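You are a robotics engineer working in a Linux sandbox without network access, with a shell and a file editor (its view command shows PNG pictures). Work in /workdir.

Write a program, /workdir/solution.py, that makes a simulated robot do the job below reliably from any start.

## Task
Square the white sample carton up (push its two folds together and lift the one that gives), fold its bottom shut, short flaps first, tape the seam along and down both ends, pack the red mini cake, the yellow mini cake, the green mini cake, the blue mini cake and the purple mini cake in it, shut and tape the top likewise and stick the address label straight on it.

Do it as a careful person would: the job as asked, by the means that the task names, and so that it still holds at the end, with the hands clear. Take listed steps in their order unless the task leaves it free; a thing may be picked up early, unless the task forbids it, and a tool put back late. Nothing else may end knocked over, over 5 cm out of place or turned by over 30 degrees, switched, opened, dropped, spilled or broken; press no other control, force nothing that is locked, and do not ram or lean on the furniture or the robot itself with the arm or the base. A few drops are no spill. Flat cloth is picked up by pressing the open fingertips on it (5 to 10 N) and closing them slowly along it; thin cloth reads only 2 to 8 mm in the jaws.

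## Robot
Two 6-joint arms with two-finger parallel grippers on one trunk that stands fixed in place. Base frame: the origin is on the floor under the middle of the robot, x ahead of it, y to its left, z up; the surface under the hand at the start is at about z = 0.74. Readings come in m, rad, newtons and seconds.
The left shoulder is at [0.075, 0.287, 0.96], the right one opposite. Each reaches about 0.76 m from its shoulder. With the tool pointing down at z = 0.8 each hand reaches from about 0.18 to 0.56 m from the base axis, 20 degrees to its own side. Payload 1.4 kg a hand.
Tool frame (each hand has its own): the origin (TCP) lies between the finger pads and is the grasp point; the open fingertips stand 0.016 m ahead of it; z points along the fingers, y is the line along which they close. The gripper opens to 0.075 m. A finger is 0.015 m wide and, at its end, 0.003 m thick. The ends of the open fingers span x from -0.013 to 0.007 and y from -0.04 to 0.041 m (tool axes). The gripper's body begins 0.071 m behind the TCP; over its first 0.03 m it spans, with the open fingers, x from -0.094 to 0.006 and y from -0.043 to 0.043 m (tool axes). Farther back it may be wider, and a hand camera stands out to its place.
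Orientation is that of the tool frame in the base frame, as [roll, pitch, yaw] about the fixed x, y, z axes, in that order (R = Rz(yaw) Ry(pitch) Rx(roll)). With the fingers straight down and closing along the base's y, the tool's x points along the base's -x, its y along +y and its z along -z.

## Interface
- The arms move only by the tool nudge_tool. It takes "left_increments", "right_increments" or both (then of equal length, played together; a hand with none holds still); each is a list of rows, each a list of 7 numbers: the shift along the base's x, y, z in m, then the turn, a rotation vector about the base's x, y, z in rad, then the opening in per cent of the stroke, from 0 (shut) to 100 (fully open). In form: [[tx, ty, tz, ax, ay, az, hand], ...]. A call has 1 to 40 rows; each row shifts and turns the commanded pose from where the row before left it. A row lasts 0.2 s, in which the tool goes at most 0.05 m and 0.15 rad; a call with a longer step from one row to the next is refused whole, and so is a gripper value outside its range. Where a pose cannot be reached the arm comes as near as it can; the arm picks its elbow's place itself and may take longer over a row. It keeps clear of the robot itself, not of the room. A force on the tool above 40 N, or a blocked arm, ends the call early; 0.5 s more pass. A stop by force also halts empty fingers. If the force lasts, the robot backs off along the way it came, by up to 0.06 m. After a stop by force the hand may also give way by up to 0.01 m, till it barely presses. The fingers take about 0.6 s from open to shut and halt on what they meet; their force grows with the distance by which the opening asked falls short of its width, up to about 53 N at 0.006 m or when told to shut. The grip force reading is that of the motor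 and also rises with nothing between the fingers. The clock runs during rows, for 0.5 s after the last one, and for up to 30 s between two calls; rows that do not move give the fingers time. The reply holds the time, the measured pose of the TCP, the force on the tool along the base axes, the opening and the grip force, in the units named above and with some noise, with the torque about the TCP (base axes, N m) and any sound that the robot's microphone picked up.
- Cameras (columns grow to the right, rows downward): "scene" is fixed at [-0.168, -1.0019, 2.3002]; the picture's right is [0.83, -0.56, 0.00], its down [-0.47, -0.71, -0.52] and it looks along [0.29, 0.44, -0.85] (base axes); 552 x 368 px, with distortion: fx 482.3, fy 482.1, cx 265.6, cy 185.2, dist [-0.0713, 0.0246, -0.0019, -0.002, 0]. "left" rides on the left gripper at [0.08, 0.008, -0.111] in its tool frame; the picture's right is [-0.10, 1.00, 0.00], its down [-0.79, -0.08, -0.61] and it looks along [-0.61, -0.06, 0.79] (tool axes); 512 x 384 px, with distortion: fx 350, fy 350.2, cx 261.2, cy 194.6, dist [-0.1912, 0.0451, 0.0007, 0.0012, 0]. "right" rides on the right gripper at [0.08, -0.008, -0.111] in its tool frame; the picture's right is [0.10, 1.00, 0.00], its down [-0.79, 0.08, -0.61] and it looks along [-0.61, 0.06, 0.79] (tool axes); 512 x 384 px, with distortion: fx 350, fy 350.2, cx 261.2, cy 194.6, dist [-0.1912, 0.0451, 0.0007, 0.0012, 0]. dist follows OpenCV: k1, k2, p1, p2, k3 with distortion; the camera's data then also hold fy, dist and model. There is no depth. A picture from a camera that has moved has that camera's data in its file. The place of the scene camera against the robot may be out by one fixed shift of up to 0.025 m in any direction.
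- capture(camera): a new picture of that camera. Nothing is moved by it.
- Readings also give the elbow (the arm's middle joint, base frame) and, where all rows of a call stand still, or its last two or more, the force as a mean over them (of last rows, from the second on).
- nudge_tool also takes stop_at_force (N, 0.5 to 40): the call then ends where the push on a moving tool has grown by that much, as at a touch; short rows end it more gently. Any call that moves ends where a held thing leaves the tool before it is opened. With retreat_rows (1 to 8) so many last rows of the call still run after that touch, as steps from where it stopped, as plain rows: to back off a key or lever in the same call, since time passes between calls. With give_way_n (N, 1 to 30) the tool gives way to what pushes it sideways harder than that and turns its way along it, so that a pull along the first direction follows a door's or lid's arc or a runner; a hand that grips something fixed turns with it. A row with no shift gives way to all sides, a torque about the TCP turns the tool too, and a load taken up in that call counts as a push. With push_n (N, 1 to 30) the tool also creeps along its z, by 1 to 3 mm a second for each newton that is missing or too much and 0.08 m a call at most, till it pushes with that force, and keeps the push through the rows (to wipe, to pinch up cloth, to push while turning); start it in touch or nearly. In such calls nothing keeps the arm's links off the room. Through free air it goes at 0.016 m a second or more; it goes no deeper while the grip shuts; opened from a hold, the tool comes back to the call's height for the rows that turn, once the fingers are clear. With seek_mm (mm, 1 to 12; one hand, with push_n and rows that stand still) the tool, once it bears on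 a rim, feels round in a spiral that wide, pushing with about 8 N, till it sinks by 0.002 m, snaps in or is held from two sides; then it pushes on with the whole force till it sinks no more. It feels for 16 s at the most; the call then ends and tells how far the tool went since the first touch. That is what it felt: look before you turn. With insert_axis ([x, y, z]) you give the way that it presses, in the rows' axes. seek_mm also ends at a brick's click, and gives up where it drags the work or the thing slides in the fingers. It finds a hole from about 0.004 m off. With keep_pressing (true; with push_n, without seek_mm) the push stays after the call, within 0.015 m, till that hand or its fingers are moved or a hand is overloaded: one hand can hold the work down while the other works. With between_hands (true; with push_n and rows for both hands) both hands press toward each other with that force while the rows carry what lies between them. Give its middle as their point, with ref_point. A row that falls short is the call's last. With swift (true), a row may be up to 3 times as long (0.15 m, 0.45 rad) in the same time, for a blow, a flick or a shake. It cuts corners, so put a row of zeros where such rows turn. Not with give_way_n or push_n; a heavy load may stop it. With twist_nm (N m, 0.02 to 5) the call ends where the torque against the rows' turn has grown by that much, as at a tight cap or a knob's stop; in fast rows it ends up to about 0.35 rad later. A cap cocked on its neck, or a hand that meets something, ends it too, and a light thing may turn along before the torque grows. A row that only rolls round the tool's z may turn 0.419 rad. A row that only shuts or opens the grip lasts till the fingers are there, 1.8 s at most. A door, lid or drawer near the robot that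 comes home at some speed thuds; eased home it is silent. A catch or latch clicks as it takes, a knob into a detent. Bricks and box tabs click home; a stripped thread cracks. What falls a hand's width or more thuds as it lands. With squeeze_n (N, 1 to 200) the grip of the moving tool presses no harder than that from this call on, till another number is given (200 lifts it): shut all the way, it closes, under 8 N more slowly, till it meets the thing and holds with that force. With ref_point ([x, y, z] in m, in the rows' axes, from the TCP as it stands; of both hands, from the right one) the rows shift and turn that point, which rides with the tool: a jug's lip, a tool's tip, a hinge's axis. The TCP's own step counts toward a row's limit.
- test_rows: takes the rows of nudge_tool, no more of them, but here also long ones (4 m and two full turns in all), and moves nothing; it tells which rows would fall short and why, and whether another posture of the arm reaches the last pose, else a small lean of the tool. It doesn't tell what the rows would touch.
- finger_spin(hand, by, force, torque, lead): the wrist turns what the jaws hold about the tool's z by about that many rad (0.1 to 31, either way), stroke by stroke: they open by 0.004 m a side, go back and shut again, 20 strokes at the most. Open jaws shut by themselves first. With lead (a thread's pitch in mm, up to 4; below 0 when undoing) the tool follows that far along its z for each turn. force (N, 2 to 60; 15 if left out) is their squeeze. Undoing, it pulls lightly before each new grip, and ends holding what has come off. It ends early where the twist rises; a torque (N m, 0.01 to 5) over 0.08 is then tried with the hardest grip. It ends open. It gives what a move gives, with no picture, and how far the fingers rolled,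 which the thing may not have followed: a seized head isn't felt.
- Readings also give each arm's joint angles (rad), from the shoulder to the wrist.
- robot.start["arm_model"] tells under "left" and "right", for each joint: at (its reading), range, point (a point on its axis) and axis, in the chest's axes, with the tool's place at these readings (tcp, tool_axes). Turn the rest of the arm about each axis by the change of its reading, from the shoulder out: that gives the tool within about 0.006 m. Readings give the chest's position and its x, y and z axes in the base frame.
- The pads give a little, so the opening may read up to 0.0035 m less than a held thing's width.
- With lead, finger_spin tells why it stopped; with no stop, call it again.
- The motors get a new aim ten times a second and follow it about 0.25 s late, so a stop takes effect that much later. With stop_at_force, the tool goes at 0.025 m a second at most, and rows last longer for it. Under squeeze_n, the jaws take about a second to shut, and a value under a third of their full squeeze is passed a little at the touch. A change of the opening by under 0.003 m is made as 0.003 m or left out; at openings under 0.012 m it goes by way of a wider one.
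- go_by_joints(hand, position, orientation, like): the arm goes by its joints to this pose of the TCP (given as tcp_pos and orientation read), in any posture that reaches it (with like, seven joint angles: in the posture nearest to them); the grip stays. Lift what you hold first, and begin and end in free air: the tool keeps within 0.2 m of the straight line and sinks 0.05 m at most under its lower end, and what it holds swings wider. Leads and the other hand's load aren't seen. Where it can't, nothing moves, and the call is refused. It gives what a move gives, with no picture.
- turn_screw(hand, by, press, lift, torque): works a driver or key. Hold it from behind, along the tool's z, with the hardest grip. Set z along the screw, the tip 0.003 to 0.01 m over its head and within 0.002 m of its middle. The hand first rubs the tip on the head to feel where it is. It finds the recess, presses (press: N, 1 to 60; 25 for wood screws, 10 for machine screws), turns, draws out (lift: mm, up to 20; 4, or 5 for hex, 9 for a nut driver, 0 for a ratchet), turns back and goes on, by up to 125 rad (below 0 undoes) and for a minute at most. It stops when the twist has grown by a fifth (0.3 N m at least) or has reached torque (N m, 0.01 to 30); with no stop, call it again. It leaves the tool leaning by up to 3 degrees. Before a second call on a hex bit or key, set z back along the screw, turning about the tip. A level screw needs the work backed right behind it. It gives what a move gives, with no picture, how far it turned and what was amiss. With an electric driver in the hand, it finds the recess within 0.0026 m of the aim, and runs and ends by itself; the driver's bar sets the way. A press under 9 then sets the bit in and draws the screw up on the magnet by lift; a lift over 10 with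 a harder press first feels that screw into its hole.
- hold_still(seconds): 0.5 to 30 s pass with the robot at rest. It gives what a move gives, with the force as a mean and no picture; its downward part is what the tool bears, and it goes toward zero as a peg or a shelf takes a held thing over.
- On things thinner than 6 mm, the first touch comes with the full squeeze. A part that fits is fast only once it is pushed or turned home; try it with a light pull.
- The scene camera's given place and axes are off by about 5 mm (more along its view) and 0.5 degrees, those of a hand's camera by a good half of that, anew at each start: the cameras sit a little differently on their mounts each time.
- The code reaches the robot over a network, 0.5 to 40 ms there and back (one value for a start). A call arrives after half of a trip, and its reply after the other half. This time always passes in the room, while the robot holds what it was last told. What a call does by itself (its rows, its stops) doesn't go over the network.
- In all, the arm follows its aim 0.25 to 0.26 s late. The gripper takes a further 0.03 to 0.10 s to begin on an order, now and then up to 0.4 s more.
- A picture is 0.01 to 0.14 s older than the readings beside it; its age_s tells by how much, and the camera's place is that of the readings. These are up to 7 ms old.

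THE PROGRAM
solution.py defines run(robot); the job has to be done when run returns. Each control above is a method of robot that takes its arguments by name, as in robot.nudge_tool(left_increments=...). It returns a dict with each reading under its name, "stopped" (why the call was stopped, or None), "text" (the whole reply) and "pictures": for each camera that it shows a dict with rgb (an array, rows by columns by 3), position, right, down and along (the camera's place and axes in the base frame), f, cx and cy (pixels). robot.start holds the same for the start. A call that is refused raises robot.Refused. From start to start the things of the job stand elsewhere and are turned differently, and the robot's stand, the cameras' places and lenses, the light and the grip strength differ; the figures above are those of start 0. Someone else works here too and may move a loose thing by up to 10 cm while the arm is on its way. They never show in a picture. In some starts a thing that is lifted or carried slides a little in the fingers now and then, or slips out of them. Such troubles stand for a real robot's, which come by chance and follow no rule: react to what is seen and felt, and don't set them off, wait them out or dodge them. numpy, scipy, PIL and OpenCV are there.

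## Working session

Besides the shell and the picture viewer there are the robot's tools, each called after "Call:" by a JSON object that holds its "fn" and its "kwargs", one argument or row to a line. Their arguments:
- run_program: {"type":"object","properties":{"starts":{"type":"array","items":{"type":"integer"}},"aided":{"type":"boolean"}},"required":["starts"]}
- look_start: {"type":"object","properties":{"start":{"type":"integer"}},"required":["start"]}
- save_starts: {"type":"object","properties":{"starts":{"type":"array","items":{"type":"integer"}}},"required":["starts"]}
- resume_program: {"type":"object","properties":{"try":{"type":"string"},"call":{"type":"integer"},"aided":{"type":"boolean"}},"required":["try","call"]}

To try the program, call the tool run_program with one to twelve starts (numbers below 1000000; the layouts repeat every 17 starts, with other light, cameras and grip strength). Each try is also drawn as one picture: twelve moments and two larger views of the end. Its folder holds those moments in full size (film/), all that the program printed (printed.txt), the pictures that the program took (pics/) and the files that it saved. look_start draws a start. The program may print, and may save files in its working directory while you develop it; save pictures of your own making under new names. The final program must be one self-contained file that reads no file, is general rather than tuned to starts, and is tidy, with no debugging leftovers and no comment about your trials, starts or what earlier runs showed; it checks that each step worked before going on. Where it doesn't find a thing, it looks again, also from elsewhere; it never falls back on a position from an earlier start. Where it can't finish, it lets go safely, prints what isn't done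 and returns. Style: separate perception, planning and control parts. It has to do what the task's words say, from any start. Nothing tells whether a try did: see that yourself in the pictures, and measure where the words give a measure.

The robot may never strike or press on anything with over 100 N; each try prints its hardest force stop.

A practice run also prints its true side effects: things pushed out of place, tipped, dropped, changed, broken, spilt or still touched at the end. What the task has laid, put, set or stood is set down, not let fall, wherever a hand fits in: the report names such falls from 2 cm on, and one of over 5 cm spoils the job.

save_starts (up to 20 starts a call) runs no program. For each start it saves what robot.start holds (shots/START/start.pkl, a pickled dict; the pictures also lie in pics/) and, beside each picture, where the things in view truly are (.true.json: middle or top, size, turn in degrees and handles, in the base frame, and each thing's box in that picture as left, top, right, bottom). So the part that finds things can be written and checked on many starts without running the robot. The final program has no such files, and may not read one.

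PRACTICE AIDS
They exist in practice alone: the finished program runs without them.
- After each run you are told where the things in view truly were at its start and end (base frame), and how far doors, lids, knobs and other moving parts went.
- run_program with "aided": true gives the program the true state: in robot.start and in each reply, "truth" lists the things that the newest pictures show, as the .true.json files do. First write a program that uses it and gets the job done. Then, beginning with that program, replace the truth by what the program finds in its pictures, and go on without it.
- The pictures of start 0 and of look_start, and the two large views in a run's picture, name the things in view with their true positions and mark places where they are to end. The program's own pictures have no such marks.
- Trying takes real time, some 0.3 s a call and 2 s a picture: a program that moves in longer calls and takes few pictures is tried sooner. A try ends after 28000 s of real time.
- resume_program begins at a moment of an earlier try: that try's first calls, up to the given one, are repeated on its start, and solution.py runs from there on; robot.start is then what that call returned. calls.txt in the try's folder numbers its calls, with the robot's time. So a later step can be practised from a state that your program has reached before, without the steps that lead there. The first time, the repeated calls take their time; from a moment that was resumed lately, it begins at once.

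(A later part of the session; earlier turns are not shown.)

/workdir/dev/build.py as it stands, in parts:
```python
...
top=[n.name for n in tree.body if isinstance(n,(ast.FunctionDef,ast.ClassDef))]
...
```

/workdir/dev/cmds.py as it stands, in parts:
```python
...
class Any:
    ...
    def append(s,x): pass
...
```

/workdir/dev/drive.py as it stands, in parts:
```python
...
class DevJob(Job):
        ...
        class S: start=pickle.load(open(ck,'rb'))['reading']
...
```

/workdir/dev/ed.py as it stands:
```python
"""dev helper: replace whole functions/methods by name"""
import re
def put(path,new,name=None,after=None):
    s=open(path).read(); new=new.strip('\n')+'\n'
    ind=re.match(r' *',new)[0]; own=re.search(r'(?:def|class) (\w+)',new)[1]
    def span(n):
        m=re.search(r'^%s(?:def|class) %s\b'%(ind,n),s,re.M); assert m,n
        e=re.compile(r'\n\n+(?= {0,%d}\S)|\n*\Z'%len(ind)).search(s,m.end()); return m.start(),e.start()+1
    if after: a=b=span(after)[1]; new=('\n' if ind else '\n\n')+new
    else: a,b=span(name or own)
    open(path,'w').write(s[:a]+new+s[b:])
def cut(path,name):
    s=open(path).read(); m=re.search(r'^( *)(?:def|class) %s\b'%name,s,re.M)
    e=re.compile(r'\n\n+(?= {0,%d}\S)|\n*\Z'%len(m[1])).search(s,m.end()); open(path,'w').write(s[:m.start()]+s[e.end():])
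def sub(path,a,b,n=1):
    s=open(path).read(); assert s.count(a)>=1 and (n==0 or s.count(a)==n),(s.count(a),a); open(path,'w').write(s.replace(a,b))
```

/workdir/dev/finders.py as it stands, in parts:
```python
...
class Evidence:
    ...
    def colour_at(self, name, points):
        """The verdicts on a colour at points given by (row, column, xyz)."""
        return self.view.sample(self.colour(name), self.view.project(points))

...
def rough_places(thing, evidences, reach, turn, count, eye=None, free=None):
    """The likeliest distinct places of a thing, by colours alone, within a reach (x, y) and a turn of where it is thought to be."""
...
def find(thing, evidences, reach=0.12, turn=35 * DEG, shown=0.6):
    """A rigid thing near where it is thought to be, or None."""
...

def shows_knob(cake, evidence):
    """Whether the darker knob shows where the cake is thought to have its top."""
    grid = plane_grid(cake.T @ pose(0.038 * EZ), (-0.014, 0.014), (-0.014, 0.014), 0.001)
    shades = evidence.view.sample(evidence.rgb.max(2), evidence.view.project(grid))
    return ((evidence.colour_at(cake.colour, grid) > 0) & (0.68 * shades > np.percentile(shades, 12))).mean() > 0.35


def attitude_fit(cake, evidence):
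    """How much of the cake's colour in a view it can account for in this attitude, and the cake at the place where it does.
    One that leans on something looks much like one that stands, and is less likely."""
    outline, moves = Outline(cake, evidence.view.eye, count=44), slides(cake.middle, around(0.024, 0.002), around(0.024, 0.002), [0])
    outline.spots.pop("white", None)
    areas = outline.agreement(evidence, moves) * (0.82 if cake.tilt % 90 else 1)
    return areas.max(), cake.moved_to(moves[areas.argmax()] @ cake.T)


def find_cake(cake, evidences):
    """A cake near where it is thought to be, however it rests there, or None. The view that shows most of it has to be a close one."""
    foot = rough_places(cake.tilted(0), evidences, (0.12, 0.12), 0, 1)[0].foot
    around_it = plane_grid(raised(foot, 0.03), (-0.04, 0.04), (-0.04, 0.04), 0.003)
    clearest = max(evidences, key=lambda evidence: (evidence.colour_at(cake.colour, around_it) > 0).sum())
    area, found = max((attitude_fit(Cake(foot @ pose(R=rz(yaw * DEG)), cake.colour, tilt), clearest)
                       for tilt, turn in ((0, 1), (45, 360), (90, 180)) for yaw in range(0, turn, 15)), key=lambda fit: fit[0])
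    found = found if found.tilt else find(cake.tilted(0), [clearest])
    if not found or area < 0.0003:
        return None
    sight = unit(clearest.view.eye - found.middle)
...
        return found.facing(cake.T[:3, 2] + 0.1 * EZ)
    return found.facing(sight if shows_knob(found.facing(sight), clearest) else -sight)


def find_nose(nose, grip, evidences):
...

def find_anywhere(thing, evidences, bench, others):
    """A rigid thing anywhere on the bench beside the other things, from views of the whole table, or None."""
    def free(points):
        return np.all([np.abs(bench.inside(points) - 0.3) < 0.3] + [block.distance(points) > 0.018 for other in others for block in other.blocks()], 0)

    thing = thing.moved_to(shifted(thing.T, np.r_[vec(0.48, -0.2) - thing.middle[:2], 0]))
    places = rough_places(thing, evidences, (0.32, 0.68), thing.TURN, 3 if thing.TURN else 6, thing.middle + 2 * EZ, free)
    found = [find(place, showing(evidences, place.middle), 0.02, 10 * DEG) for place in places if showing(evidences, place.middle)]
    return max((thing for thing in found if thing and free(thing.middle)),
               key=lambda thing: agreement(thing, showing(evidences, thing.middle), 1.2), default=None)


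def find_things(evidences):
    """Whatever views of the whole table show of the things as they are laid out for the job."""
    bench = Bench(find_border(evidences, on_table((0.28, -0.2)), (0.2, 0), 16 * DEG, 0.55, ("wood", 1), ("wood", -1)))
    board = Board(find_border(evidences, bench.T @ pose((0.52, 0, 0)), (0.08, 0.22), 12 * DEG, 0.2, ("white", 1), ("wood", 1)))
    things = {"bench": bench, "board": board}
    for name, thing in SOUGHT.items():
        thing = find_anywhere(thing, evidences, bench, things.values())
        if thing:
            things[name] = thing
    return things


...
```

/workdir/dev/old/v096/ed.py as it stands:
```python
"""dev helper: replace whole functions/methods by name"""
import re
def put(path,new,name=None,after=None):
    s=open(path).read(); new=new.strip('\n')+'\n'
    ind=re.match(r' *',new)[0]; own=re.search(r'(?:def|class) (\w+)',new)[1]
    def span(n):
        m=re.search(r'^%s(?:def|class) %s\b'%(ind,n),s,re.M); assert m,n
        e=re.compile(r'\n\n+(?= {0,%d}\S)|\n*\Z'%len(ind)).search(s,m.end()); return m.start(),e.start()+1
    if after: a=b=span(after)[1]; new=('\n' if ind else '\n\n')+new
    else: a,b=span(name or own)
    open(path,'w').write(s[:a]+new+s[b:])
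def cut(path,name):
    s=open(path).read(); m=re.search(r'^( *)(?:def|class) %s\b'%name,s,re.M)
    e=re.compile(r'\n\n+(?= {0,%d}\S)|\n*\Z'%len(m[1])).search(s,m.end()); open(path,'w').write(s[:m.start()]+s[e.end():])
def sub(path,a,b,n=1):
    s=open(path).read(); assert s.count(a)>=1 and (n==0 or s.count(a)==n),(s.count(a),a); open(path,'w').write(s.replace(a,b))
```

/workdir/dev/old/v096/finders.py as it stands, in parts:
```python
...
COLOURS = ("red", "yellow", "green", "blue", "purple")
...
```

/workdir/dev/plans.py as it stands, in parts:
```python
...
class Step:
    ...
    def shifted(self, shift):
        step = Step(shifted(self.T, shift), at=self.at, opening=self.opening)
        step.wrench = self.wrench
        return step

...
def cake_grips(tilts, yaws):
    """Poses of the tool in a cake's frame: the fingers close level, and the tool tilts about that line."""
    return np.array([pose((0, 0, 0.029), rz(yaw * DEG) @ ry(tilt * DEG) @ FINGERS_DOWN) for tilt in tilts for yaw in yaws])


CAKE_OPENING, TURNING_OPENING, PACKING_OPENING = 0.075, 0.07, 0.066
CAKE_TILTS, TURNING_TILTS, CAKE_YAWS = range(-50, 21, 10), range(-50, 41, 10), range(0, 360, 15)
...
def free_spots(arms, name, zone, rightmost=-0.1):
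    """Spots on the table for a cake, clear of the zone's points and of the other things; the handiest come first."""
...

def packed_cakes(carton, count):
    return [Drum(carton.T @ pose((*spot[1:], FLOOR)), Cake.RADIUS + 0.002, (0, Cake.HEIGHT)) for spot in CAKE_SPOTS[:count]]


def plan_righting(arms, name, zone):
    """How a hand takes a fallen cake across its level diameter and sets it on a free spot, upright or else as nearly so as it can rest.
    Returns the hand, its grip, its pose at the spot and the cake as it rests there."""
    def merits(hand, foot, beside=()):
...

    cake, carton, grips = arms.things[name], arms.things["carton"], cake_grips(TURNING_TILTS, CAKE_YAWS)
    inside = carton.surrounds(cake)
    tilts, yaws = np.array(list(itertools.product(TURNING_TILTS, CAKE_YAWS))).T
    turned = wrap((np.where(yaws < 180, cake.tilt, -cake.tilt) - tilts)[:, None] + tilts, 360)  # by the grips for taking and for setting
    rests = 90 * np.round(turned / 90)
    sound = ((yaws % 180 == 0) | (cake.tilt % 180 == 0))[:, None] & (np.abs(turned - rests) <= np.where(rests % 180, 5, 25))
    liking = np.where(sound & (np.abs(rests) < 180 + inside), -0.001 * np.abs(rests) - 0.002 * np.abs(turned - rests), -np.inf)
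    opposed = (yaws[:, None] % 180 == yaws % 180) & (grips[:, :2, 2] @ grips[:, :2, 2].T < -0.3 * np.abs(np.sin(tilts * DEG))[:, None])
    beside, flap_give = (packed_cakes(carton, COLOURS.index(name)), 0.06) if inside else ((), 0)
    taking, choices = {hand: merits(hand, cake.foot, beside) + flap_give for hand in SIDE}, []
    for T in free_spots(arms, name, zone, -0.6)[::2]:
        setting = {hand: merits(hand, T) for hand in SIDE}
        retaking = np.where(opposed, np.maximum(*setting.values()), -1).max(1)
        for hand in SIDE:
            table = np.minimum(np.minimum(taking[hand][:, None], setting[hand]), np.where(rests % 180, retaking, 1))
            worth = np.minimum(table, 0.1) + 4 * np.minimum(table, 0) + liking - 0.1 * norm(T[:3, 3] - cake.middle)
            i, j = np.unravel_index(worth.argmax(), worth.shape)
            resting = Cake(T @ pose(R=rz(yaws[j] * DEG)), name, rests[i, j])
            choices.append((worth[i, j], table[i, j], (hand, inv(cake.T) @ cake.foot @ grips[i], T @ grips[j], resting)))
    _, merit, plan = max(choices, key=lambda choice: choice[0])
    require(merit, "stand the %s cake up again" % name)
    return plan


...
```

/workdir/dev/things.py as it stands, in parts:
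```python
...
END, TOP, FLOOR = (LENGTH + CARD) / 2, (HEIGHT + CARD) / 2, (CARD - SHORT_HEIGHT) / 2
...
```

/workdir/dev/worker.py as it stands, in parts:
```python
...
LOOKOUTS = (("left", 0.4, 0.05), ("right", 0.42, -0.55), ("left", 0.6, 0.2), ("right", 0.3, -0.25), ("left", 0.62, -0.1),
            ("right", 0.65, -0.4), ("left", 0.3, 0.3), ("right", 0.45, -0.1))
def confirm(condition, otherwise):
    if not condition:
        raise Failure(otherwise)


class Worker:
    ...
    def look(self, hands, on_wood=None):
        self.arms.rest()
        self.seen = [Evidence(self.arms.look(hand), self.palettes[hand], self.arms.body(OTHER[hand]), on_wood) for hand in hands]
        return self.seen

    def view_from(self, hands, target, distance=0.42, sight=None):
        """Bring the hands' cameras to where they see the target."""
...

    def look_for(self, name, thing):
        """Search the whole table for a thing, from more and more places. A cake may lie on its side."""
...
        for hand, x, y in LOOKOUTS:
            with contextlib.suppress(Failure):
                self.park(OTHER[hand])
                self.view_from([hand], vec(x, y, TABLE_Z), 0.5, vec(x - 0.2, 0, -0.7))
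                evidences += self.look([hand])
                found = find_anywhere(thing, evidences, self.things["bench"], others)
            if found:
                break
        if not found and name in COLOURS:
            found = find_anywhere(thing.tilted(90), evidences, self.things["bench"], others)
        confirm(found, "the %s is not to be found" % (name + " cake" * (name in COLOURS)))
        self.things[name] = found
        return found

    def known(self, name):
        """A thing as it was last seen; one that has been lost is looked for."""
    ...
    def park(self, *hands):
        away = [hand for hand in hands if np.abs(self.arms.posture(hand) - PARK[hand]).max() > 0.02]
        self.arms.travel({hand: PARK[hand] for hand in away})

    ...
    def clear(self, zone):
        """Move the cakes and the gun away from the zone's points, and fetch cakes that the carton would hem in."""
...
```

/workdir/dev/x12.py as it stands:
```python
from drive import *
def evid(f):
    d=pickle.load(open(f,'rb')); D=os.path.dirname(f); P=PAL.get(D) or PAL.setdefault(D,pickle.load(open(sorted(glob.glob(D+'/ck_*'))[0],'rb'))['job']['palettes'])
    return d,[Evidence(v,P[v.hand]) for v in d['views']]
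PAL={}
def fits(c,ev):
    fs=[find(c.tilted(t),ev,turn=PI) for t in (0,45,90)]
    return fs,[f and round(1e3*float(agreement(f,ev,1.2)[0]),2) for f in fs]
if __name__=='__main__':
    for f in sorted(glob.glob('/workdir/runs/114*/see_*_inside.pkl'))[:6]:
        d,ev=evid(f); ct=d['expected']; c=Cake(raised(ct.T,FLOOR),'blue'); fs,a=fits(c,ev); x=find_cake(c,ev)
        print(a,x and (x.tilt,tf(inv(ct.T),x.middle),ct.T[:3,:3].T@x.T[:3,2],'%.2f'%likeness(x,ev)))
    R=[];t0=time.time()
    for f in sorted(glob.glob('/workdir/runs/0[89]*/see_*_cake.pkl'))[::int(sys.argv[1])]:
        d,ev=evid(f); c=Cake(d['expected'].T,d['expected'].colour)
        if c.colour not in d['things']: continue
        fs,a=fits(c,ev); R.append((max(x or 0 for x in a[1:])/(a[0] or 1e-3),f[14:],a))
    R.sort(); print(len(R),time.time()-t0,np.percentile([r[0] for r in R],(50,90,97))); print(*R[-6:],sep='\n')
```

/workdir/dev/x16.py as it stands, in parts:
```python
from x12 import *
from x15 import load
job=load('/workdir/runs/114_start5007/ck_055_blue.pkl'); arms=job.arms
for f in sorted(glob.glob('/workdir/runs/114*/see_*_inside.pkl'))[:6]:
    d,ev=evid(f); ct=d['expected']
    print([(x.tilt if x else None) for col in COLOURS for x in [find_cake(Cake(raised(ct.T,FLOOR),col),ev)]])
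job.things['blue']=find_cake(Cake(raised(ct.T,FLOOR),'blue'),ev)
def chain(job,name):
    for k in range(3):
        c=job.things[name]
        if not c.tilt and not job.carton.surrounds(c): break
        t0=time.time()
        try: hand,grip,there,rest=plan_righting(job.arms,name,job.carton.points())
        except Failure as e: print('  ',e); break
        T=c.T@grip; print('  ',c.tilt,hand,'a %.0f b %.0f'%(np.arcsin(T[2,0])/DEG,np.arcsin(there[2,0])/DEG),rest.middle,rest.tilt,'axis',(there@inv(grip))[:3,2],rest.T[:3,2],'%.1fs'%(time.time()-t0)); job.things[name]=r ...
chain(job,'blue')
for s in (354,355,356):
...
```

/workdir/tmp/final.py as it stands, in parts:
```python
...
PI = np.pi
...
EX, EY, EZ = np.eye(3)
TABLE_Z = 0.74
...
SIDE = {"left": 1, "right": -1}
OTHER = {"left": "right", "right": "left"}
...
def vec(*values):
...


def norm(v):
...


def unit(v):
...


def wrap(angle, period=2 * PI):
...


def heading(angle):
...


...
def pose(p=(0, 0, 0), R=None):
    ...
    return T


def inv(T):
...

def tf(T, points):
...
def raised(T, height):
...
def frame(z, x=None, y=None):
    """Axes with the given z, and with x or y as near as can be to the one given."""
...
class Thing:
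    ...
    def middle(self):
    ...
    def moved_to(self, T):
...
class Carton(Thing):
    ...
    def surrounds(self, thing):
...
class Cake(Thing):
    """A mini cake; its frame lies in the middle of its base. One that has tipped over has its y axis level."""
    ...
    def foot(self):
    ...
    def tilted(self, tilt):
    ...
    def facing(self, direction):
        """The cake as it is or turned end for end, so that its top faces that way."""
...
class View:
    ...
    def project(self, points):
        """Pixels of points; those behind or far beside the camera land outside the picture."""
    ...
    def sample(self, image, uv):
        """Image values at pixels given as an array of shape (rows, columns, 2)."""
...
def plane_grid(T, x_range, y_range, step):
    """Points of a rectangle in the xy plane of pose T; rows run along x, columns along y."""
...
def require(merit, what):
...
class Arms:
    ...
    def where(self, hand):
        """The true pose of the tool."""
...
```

View /workdir/tmp/s1.png

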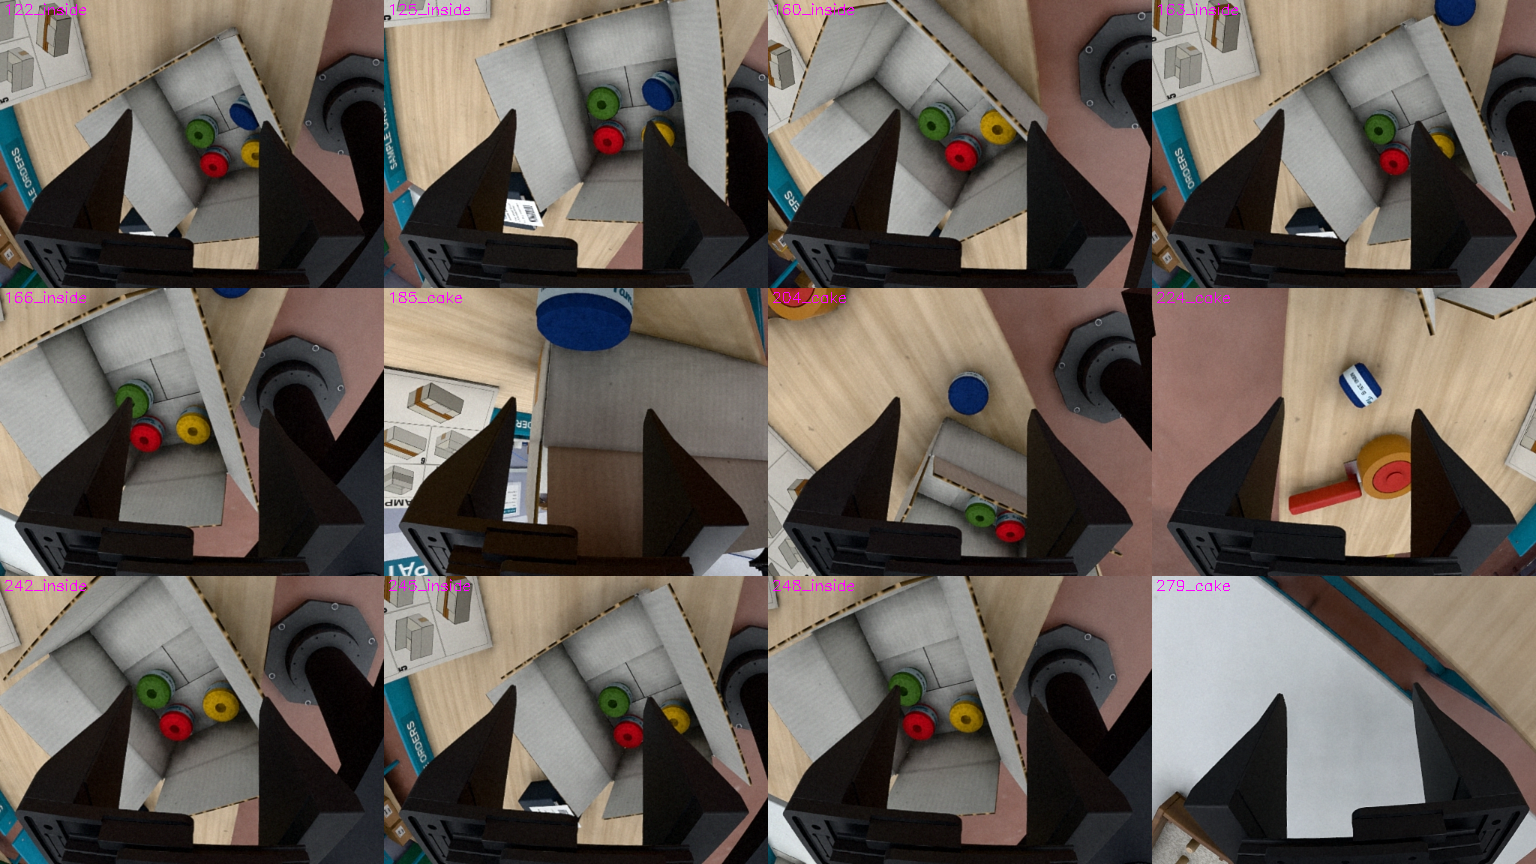

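```bash
cd /workdir/dev; cat > /tmp/e6.py <<'EOF'
from ed import *
put('finders.py','''
def find_cake(cake, evidences):
    """A cake near where it is thought to be, however it rests there, or None. The view that shows most of it has to be a close one."""
    grid = plane_grid(raised(cake.foot, 0.03), (-0.15, 0.15), (-0.15, 0.15), 0.003)
    amounts = np.array([cv2.GaussianBlur(np.float32(evidence.colour_at(cake.colour, grid) > 0), (0, 0), 7) for evidence in evidences])
    k, *place = np.unravel_index(amounts.argmax(), amounts.shape)
    area, found = max((attitude_fit(Cake(pose(grid[tuple(place)] - 0.03 * EZ, cake.foot[:3, :3] @ rz(yaw * DEG)), cake.colour, tilt), evidences[k])
                       for tilt, turn in ((0, 1), (45, 360), (90, 180)) for yaw in range(0, turn, 15)), key=lambda fit: fit[0])
    found = found if found.tilt else find(cake.tilted(0), [evidences[k]])
    if not found or area < 0.0003:
        return None
    sight = unit(evidences[k].view.eye - found.middle)
    if abs(found.T[:3, 2] @ sight) < 0.35:
        return found.facing(cake.T[:3, 2] + 0.1 * EZ)
    return found.facing(sight if shows_knob(found.facing(sight), evidences[k]) else -sight)
''')
EOF
./py /tmp/e6.py
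cat > x20.py <<'EOF'
from x12 import *
import finders
old=finders.attitude_fit; S={}
def af(c,e):
    r=old(c,e); S[c.tilt]=max(S.get(c.tilt,-9),round(float(r[0])*1e3,2)); return r
finders.attitude_fit=af
def one(c,ev):
    S.clear(); x=find_cake(c,ev); return dict(S),x and (x.tilt,x.middle,x.T[:3,2])
if __name__=='__main__':
    E=[]
    for n in (119,122,125):
        d,ev=evid('/workdir/runs/116_start5007/see_%d_inside.pkl'%n); c=Cake(raised(d['expected'].T,FLOOR),'blue'); E+=ev; print(n,one(c,ev))
    print(one(c,E))
    for f in sorted(glob.glob('/workdir/runs/116_start5007/see_*_cake.pkl')):
        d,ev=evid(f); print(f[-12:],one(d['expected'],ev))
EOF
./py x20.py
```

```text
119 ({0: 0.58, 45: 0.64, 90: 0.79}, (90, array([ 0.404, -0.213,  0.774]), array([ 0.449,  0.893, -0.   ])))
122 ({0: 0.46, 45: 0.6, 90: 0.71}, (90, array([ 0.406, -0.216,  0.774]), array([ 0.449,  0.893, -0.   ])))
125 ({0: 1.14, 45: 1.05, 90: 0.63}, (0, array([ 0.394, -0.235,  0.767]), array([0., 0., 1.])))
({0: 1.14, 45: 1.05, 90: 0.63}, (0, array([ 0.394, -0.235,  0.767]), array([0., 0., 1.])))
185_cake.pkl ({0: 1.38, 45: 0.58, 90: 1.12}, (-180.0, array([ 0.373, -0.39 ,  0.76 ]), array([-0.,  0., -1.])))
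204_cake.pkl ({0: 2.04, 45: 1.62, 90: 0.83}, (-180.0, array([ 0.372, -0.393,  0.76 ]), array([-0.,  0., -1.])))
224_cake.pkl ({0: -0.53, 45: -0.3, 90: 0.68}, (-90.0, array([ 0.402, -0.491,  0.767]), array([ 0.707,  0.707, -0.   ])))
279_cake.pkl ({0: 0.0, 45: 0.0, 90: 0.0}, None)
```

```bash
cd /workdir/dev; cat > /tmp/e7.py <<'EOF'
from ed import *
put('finders.py','''
def shows_knob(cake, evidence):
    """Whether the knob, which is darker than all round it, shows where the cake is thought to have its top."""
    rings = tf(cake.T, np.array([[radius * heading(k * PI / 12) + 0.038 * EZ for k in range(24)] for radius in (0.004, 0.015)]))
    knob, face = evidence.view.sample(evidence.rgb.max(2), evidence.view.project(rings))
    return np.median(knob) < 0.8 * np.percentile(face, 25)
''')
sub('finders.py','(0.82 if cake','(0.9 if cake')
sub('finders.py','''def find_anywhere(thing, evidences, bench, others):
    """A rigid thing anywhere on the bench beside the other things, from views of the whole table, or None."""''','''def find_anywhere(attitudes, evidences, bench, others):
    """A rigid thing, given in the attitudes that it may have, anywhere on the bench beside the other things, or None."""''')
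sub('finders.py','''    thing = thing.moved_to(shifted(thing.T, np.r_[vec(0.48, -0.2) - thing.middle[:2], 0]))
    places = rough_places(thing, evidences, (0.32, 0.68), thing.TURN, 3 if thing.TURN else 6, thing.middle + 2 * EZ, free)
''','''    centred = [thing.moved_to(shifted(thing.T, np.r_[vec(0.48, -0.2) - thing.middle[:2], 0])) for thing in attitudes]
    places = [place for thing in centred
              for place in rough_places(thing, evidences, (0.32, 0.68), thing.TURN, 3 if thing.TURN else 6, thing.middle + 2 * EZ, free)]
''')
sub('finders.py','find_anywhere(thing, evidences, bench, things.values())','find_anywhere([thing], evidences, bench, things.values())')
put('worker.py','''
    def look_for(self, name, thing):
        """Search the whole table for a thing from more and more places; for a cake, which is small and may lie on its side, from all."""
        found, evidences, others = None, [], [other for key, other in self.things.items() if key not in (name, "table")]
        for hand, x, y in LOOKOUTS:
            with contextlib.suppress(Failure):
                self.park(OTHER[hand])
                self.view_from([hand], vec(x, y, TABLE_Z), 0.5, vec(x - 0.2, 0, -0.7))
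                evidences += self.look([hand])
                found = name not in COLOURS and find_anywhere([thing], evidences, self.things["bench"], others)
            if found:
                break
        if name in COLOURS:
            found = find_anywhere([thing, thing.tilted(90)], evidences, self.things["bench"], others)
        confirm(found, "the %s is not to be found" % (name + " cake" * (name in COLOURS)))
        self.things[name] = found
        return found
''')
put('plans.py','''
def cake_turns(cake, may_stay_upside_down):
    """By the turning grips for taking a fallen cake and for setting it down: the tilt at which it comes to rest, and how well that is liked.
    The fingers close along its level diameter."""
    tilts, yaws = np.array(list(itertools.product(TURNING_TILTS, CAKE_YAWS))).T
    across = (yaws % 180 == 0) | (cake.tilt % 180 == 0)
    turned = wrap((np.where(yaws < 180, cake.tilt, -cake.tilt) - tilts)[:, None] + tilts, 360)
    rests = 90 * np.round(turned / 90)
    settles = (np.abs(turned - rests) <= np.where(rests % 180, 5, 25)) & ((np.abs(rests) < 180) | may_stay_upside_down)
    return rests, np.where(across[:, None] & settles, -0.002 * np.abs(rests) - 0.002 * np.abs(turned - rests), -np.inf)
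''',after='packed_cakes')
put('plans.py','''
def plan_righting(arms, name, zone):
    """How a hand takes a fallen cake and sets it on a free spot: upright, or else on its side where a hand that leans the other way
    can take it again. Returns the hand, its grip, its pose at the spot and the cake as it rests there."""
    def merits(hand, foot, beside=()):
        return arms.merits(hand, [raised(foot, rise) @ grips for rise in (0.008, 0.06, 0.12)], TURNING_OPENING, (name,), beside, ends=0).min(0)

    def worth(merit):
        return 0.5 * np.minimum(merit, 0.2) + 4 * np.minimum(merit, 0)

    cake, carton, grips = arms.things[name], arms.things["carton"], cake_grips(TURNING_TILTS, CAKE_YAWS)
    rests, liking = cake_turns(cake, carton.surrounds(cake))
    leans = grips[:, :2, 2]
    opposed = (np.abs(grips[:, :3, 1] @ grips[:, :3, 1].T) > 0.99) & (leans @ leans.T < -0.3 * np.linalg.norm(leans, axis=1)[:, None])
    beside, flap_give = (packed_cakes(carton, COLOURS.index(name)), 0.06) if carton.surrounds(cake) else ((), 0)
    taking, choices = {hand: merits(hand, cake.foot, beside) + flap_give for hand in SIDE}, []
    for T in free_spots(arms, name, zone, -0.6)[::2]:
        there = {hand: merits(hand, T) for hand in SIDE}
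        retaking = np.where(rests % 180, np.where(opposed, np.maximum(*there.values()), -1).max(1), 1)
        for hand in SIDE:
            setting = np.minimum(there[hand], retaking)
            total = worth(taking[hand])[:, None] + worth(setting) + liking - 0.1 * norm(T[:3, 3] - cake.middle)
            i, j = np.unravel_index(total.argmax(), total.shape)
            plan = hand, inv(cake.T) @ cake.foot @ grips[i], T @ grips[j], Cake(T @ pose(R=frame(EZ, y=grips[j, :3, 1])), name, rests[i, j])
            choices.append((total[i, j], min(taking[hand][i], setting[i, j]), plan))
    _, merit, plan = max(choices, key=lambda choice: choice[0])
    require(merit, "stand the %s cake up again" % name)
    return plan
''')
EOF
./py /tmp/e7.py; ./py build.py; ./py x20.py; ./py x16.py | cut -c1-150
cat > x19.py <<'EOF'
from x12 import *
def kn(cake,evidence):
    rings = tf(cake.T, np.array([[radius * heading(k * PI / 12) + 0.038 * EZ for k in range(24)] for radius in (0.004, 0.015)]))
    knob, face = evidence.view.sample(evidence.rgb.max(2), evidence.view.project(rings))
    return round(float(np.median(knob) / np.percentile(face, 25)),2)
for f in sorted(glob.glob('/workdir/runs/114*/see_*_inside.pkl'))[:3]+sorted(glob.glob('/workdir/runs/115*/see_*_cake.pkl'))[:1]:
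    d,ev=evid(f); ct=d['things']['carton']
    print([((x.tilt,kn(x.facing(ev[0].view.eye-x.middle),ev[0])) if x else None) for col in COLOURS[:4] for x in [find_cake(Cake(raised(ct.T,FLOOR),col),ev)]])
for n in (185,204):
    d,ev=evid('/workdir/runs/116_start5007/see_%d_cake.pkl'%n); print(kn(d['things']['blue'].tilted(0),ev[0]))
R=[]
for f in sorted(glob.glob('/workdir/runs/0[89]*/see_*_cake.pkl')):
    d,ev=evid(f); c=d['things'].get(d['expected'].colour)
    if c: R.append(kn(c,ev[0]))
print(len(R),np.percentile(R,(0,50,90,99,100)))
EOF
./py x19.py
```

```text
unused: []
twice: set() lines 3165 longest 161
119 ({0: 0.58, 45: 0.7, 90: 0.79}, (90, array([ 0.404, -0.213,  0.774]), array([ 0.449,  0.893, -0.   ])))
122 ({0: 0.46, 45: 0.65, 90: 0.71}, (90, array([ 0.406, -0.216,  0.774]), array([ 0.449,  0.893, -0.   ])))
125 ({0: 1.14, 45: 1.15, 90: 0.63}, (-135.0, array([ 0.392, -0.235,  0.774]), array([-0.47 , -0.528, -0.707])))
({0: 1.14, 45: 1.15, 90: 0.63}, (-135.0, array([ 0.392, -0.235,  0.774]), array([-0.47 , -0.528, -0.707])))
185_cake.pkl ({0: 1.38, 45: 0.64, 90: 1.12}, (-180.0, array([ 0.373, -0.39 ,  0.76 ]), array([-0.,  0., -1.])))
204_cake.pkl ({0: 2.04, 45: 1.78, 90: 0.83}, (-180.0, array([ 0.372, -0.393,  0.76 ]), array([-0.,  0., -1.])))
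224_cake.pkl ({0: -0.53, 45: -0.33, 90: 0.68}, (-90.0, array([ 0.402, -0.491,  0.767]), array([ 0.707,  0.707, -0.   ])))
279_cake.pkl ({0: 0.0, 45: 0.0, 90: 0.0}, None)
[0, None, 0, -135.0, None]
[0, 0, -180.0, 90, None]
[0, None, 0, -135.0, None]
[0, 0, 0, 90, None]
[0, 0, 0, 45, None]
[0, None, 0, -135.0, None]
   -135.0 right a 0 b 40 [ 0.37  -0.525  0.767] -90.0 axis [ 0.704  0.704 -0.087] [0.707 0.707 0.   ] 2.6s
   -90.0 right a 30 b -50 [ 0.37  -0.525  0.76 ] 0.0 axis [0.174 0.    0.985] [0. 0. 1.] 2.7s
354 red [0.448 0.067 0.76 ]
   180 left a 40 b -50 [0.42  0.075 0.767] 90.0 axis [-0.259 -0.966 -0.   ] [-0.259 -0.966  0.   ] 1.6s
   90.0 right a -50 b 40 [0.395 0.05  0.76 ] 0.0 axis [0. 0. 1.] [0. 0. 1.] 1.7s
354 green [0.388 0.171 0.767]
   90 left a -50 b -50 [0.37  0.15  0.767] 90.0 axis [0.707 0.707 0.   ] [0.707 0.707 0.   ] 1.5s
   90.0 left a 20 b -50 [0.395 0.15  0.76 ] 0.0 axis [ 0.342 -0.     0.94 ] [0. 0. 1.] 1.6s
355 red [0.33  0.265 0.76 ]
   180 left a -50 b 40 [0.32  0.275 0.767] -90.0 axis [-0.5   -0.866 -0.   ] [-0.5   -0.866  0.   ] 5.1s
   -90.0 left a 30 b -50 [0.345 0.275 0.76 ] 0.0 axis [0.15  0.087 0.985] [0. 0. 1.] 5.1s
355 green [0.228 0.128 0.767]
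   90 left a 20 b -50 [0.245 0.175 0.76 ] 0.0 axis [-0.089 -0.33   0.94 ] [0. 0. 1.] 4.9s
356 red [0.454 0.11  0.76 ]
   180 left a -50 b 40 [0.42  0.3   0.767] -90.0 axis [-0. -1. -0.] [-0. -1.  0.] 1.6s
   -90.0 left a -30 b 40 [0.42 0.3  0.76] -0.0 axis [-0.    -0.342  0.94 ] [0. 0. 1.] 1.6s
356 green [0.48  0.243 0.767]
   90 left a -40 b -40 [0.47  0.225 0.767] 90.0 axis [ 0.259  0.966 -0.   ] [0.259 0.966 0.   ] 1.7s
   90.0 left a -30 b 40 [0.52  0.225 0.76 ] -0.0 axis [ 0.    -0.342  0.94 ] [0. 0. 1.] 1.8s
[(0, 0.56), None, (0, 0.35), (-135.0, 1.01)]
[(0, 0.6), (0, 0.5), (-180.0, 0.98), (90, 1.42)]
[(0, 0.57), None, (0, 0.36), (-135.0, 1.03)]
[(0, 0.6), (0, 0.48), (0, 0.38), (-135.0, 0.97)]
0.98
0.98
562 [0.26  0.405 0.49  0.53  0.54 ]
```

```bash
cd /workdir; cat solution.py | head -30; ls dev | head -100; ps aux | grep -c "x17"
```

```text
import sys
sys.path.insert(0,'/workdir/dev')
import fall
def run(robot): fall.run(robot)
__pycache__
brace.py
btab.py
btrace.py
build.py
cast.py
cmds.py
control.py
crop.py
da.sh
dbg.py
drive.py
dry.py
dryall.py
ed.py
fall.py
finders.py
gang.py
gedge.py
geometry.py
glean.py
go.sh
gtrace.py
gtrue.py
head.txt
job.py
jumps.py
lab.py
lab2.py
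layouts.py
ldet.py
lend.py
lg.sh
lg2.sh
lgrip.py
ltab.py
ltrace.py
mont.py
mover.py
mtr.py
old
ov.py
peek.py
peek2.py
planning.py
plans.py
proof.py
ptrace.py
pv.py
py
rec.py
rough.py
rp.py
search.py
sheet.py
sl.sh
slip.py
stub.py
survey.py
sv.py
synth.py
things.py
tr.sh
trace.py
views.py
worker.py
x1.py
x10.py
x11.py
x12.py
x13.py
x14.py
x15.py
x16.py
x17.py
x18.py
x19.py
x2.py
x20.py
x3.py
x4.py
x5.py
x6.py
x7.py
x8.py
x9.py
xl.py
xp.py
xr.py
1
```

```bash
cd /workdir/dev; cat x17.py; cat fall.py; cat da.sh; cat go.sh
```

```text
from x12 import *
n=bad=0
for f in sorted(glob.glob('/workdir/runs/0[89]*/see_*_cake.pkl'))[int(sys.argv[1])::2]:
    d,ev=evid(f); c=Cake(d['expected'].T,d['expected'].colour); u=find(c,ev); x=find_cake(c,ev); n+=1
    if (u is None)!=(x is None) or (u and separation(u,x)>1e-6): bad+=1; print(f,u and u.middle,x and (x.tilt,x.middle))
print(n,bad)
from drive import *
class FallJob(DevJob):
    def still_there(s,name,hand,*a):
        try: return super().still_there(name,hand,*a)
        finally:
            x=s.things.get(name)
            if name in COLOURS and x:
                t=min(s.arms.robot.cakes,key=lambda t:norm(t['centre']-x.middle)); log('  TILT',x.tilt,'true',t.get('tilt'),'at',x.middle,'err',1000*(x.middle-t['centre']))
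    def put_down(s,hand,T=None):
        c=s.loads[hand][1]; log('PUT',s.arms.robot.n,hand,c.middle,getattr(c,'tilt',0)); super().put_down(hand,T)
def cakes(job):
    job.look_inside()
    log('CAKES',[(tf(inv(job.carton.T),t['centre']).round(3).tolist(),t.get('tilt')) for t in job.arms.robot.cakes],job.flaws)
def borrow(robot,ck):
    robot.start.setdefault('arm_model',pickle.load(open('/workdir/shots/3/start.pkl','rb'))['arm_model'])
    lab=Lab(robot); lab.n=100; job=FallJob(lab); d=pickle.load(open(ck,'rb'))
    job.arms.adopt(d['arms']['model']); job.palettes=d['job']['palettes']
    job.things.update({k:Cake(t.T,k) if k in COLOURS else t for k,t in d['arms']['things'].items()})
    return job
def run(robot):
    job=borrow(robot,'/workdir/runs/114_start5007/ck_055_blue.pkl'); job.stage=7; job.packed=set(COLOURS[:3]); job.limit=3
    job.recover()
    try: print(job.attempt(functools.partial(job.pack,'blue')),job.flaws); cakes(job)
    except Stop: pass
#!/bin/bash
# da.sh until layouts...: dry runs, two at a time
export OMP_NUM_THREADS=1 OPENBLAS_NUM_THREADS=1; u=$1; shift
echo "$@" | tr ' ' '\n' | xargs -P2 -I{} /workdir/dev/py dryall.py $u {} | sort -n
#!/bin/bash
# go.sh [checkpoint-glob] [until]: write the dev stub
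ck=None; [ -n "$1" ] && [ "$1" != - ] && ck="'$(ls /workdir/runs/$1 | tail -1)'"
un=None; [ -n "$2" ] && un="'$2'"
printf "import sys\nsys.path.insert(0,'/workdir/dev')\nimport drive\ndef run(robot): drive.run(robot,$ck,$un,${3:-5})\n" > /workdir/solution.py; tail -1 /workdir/solution.py
```

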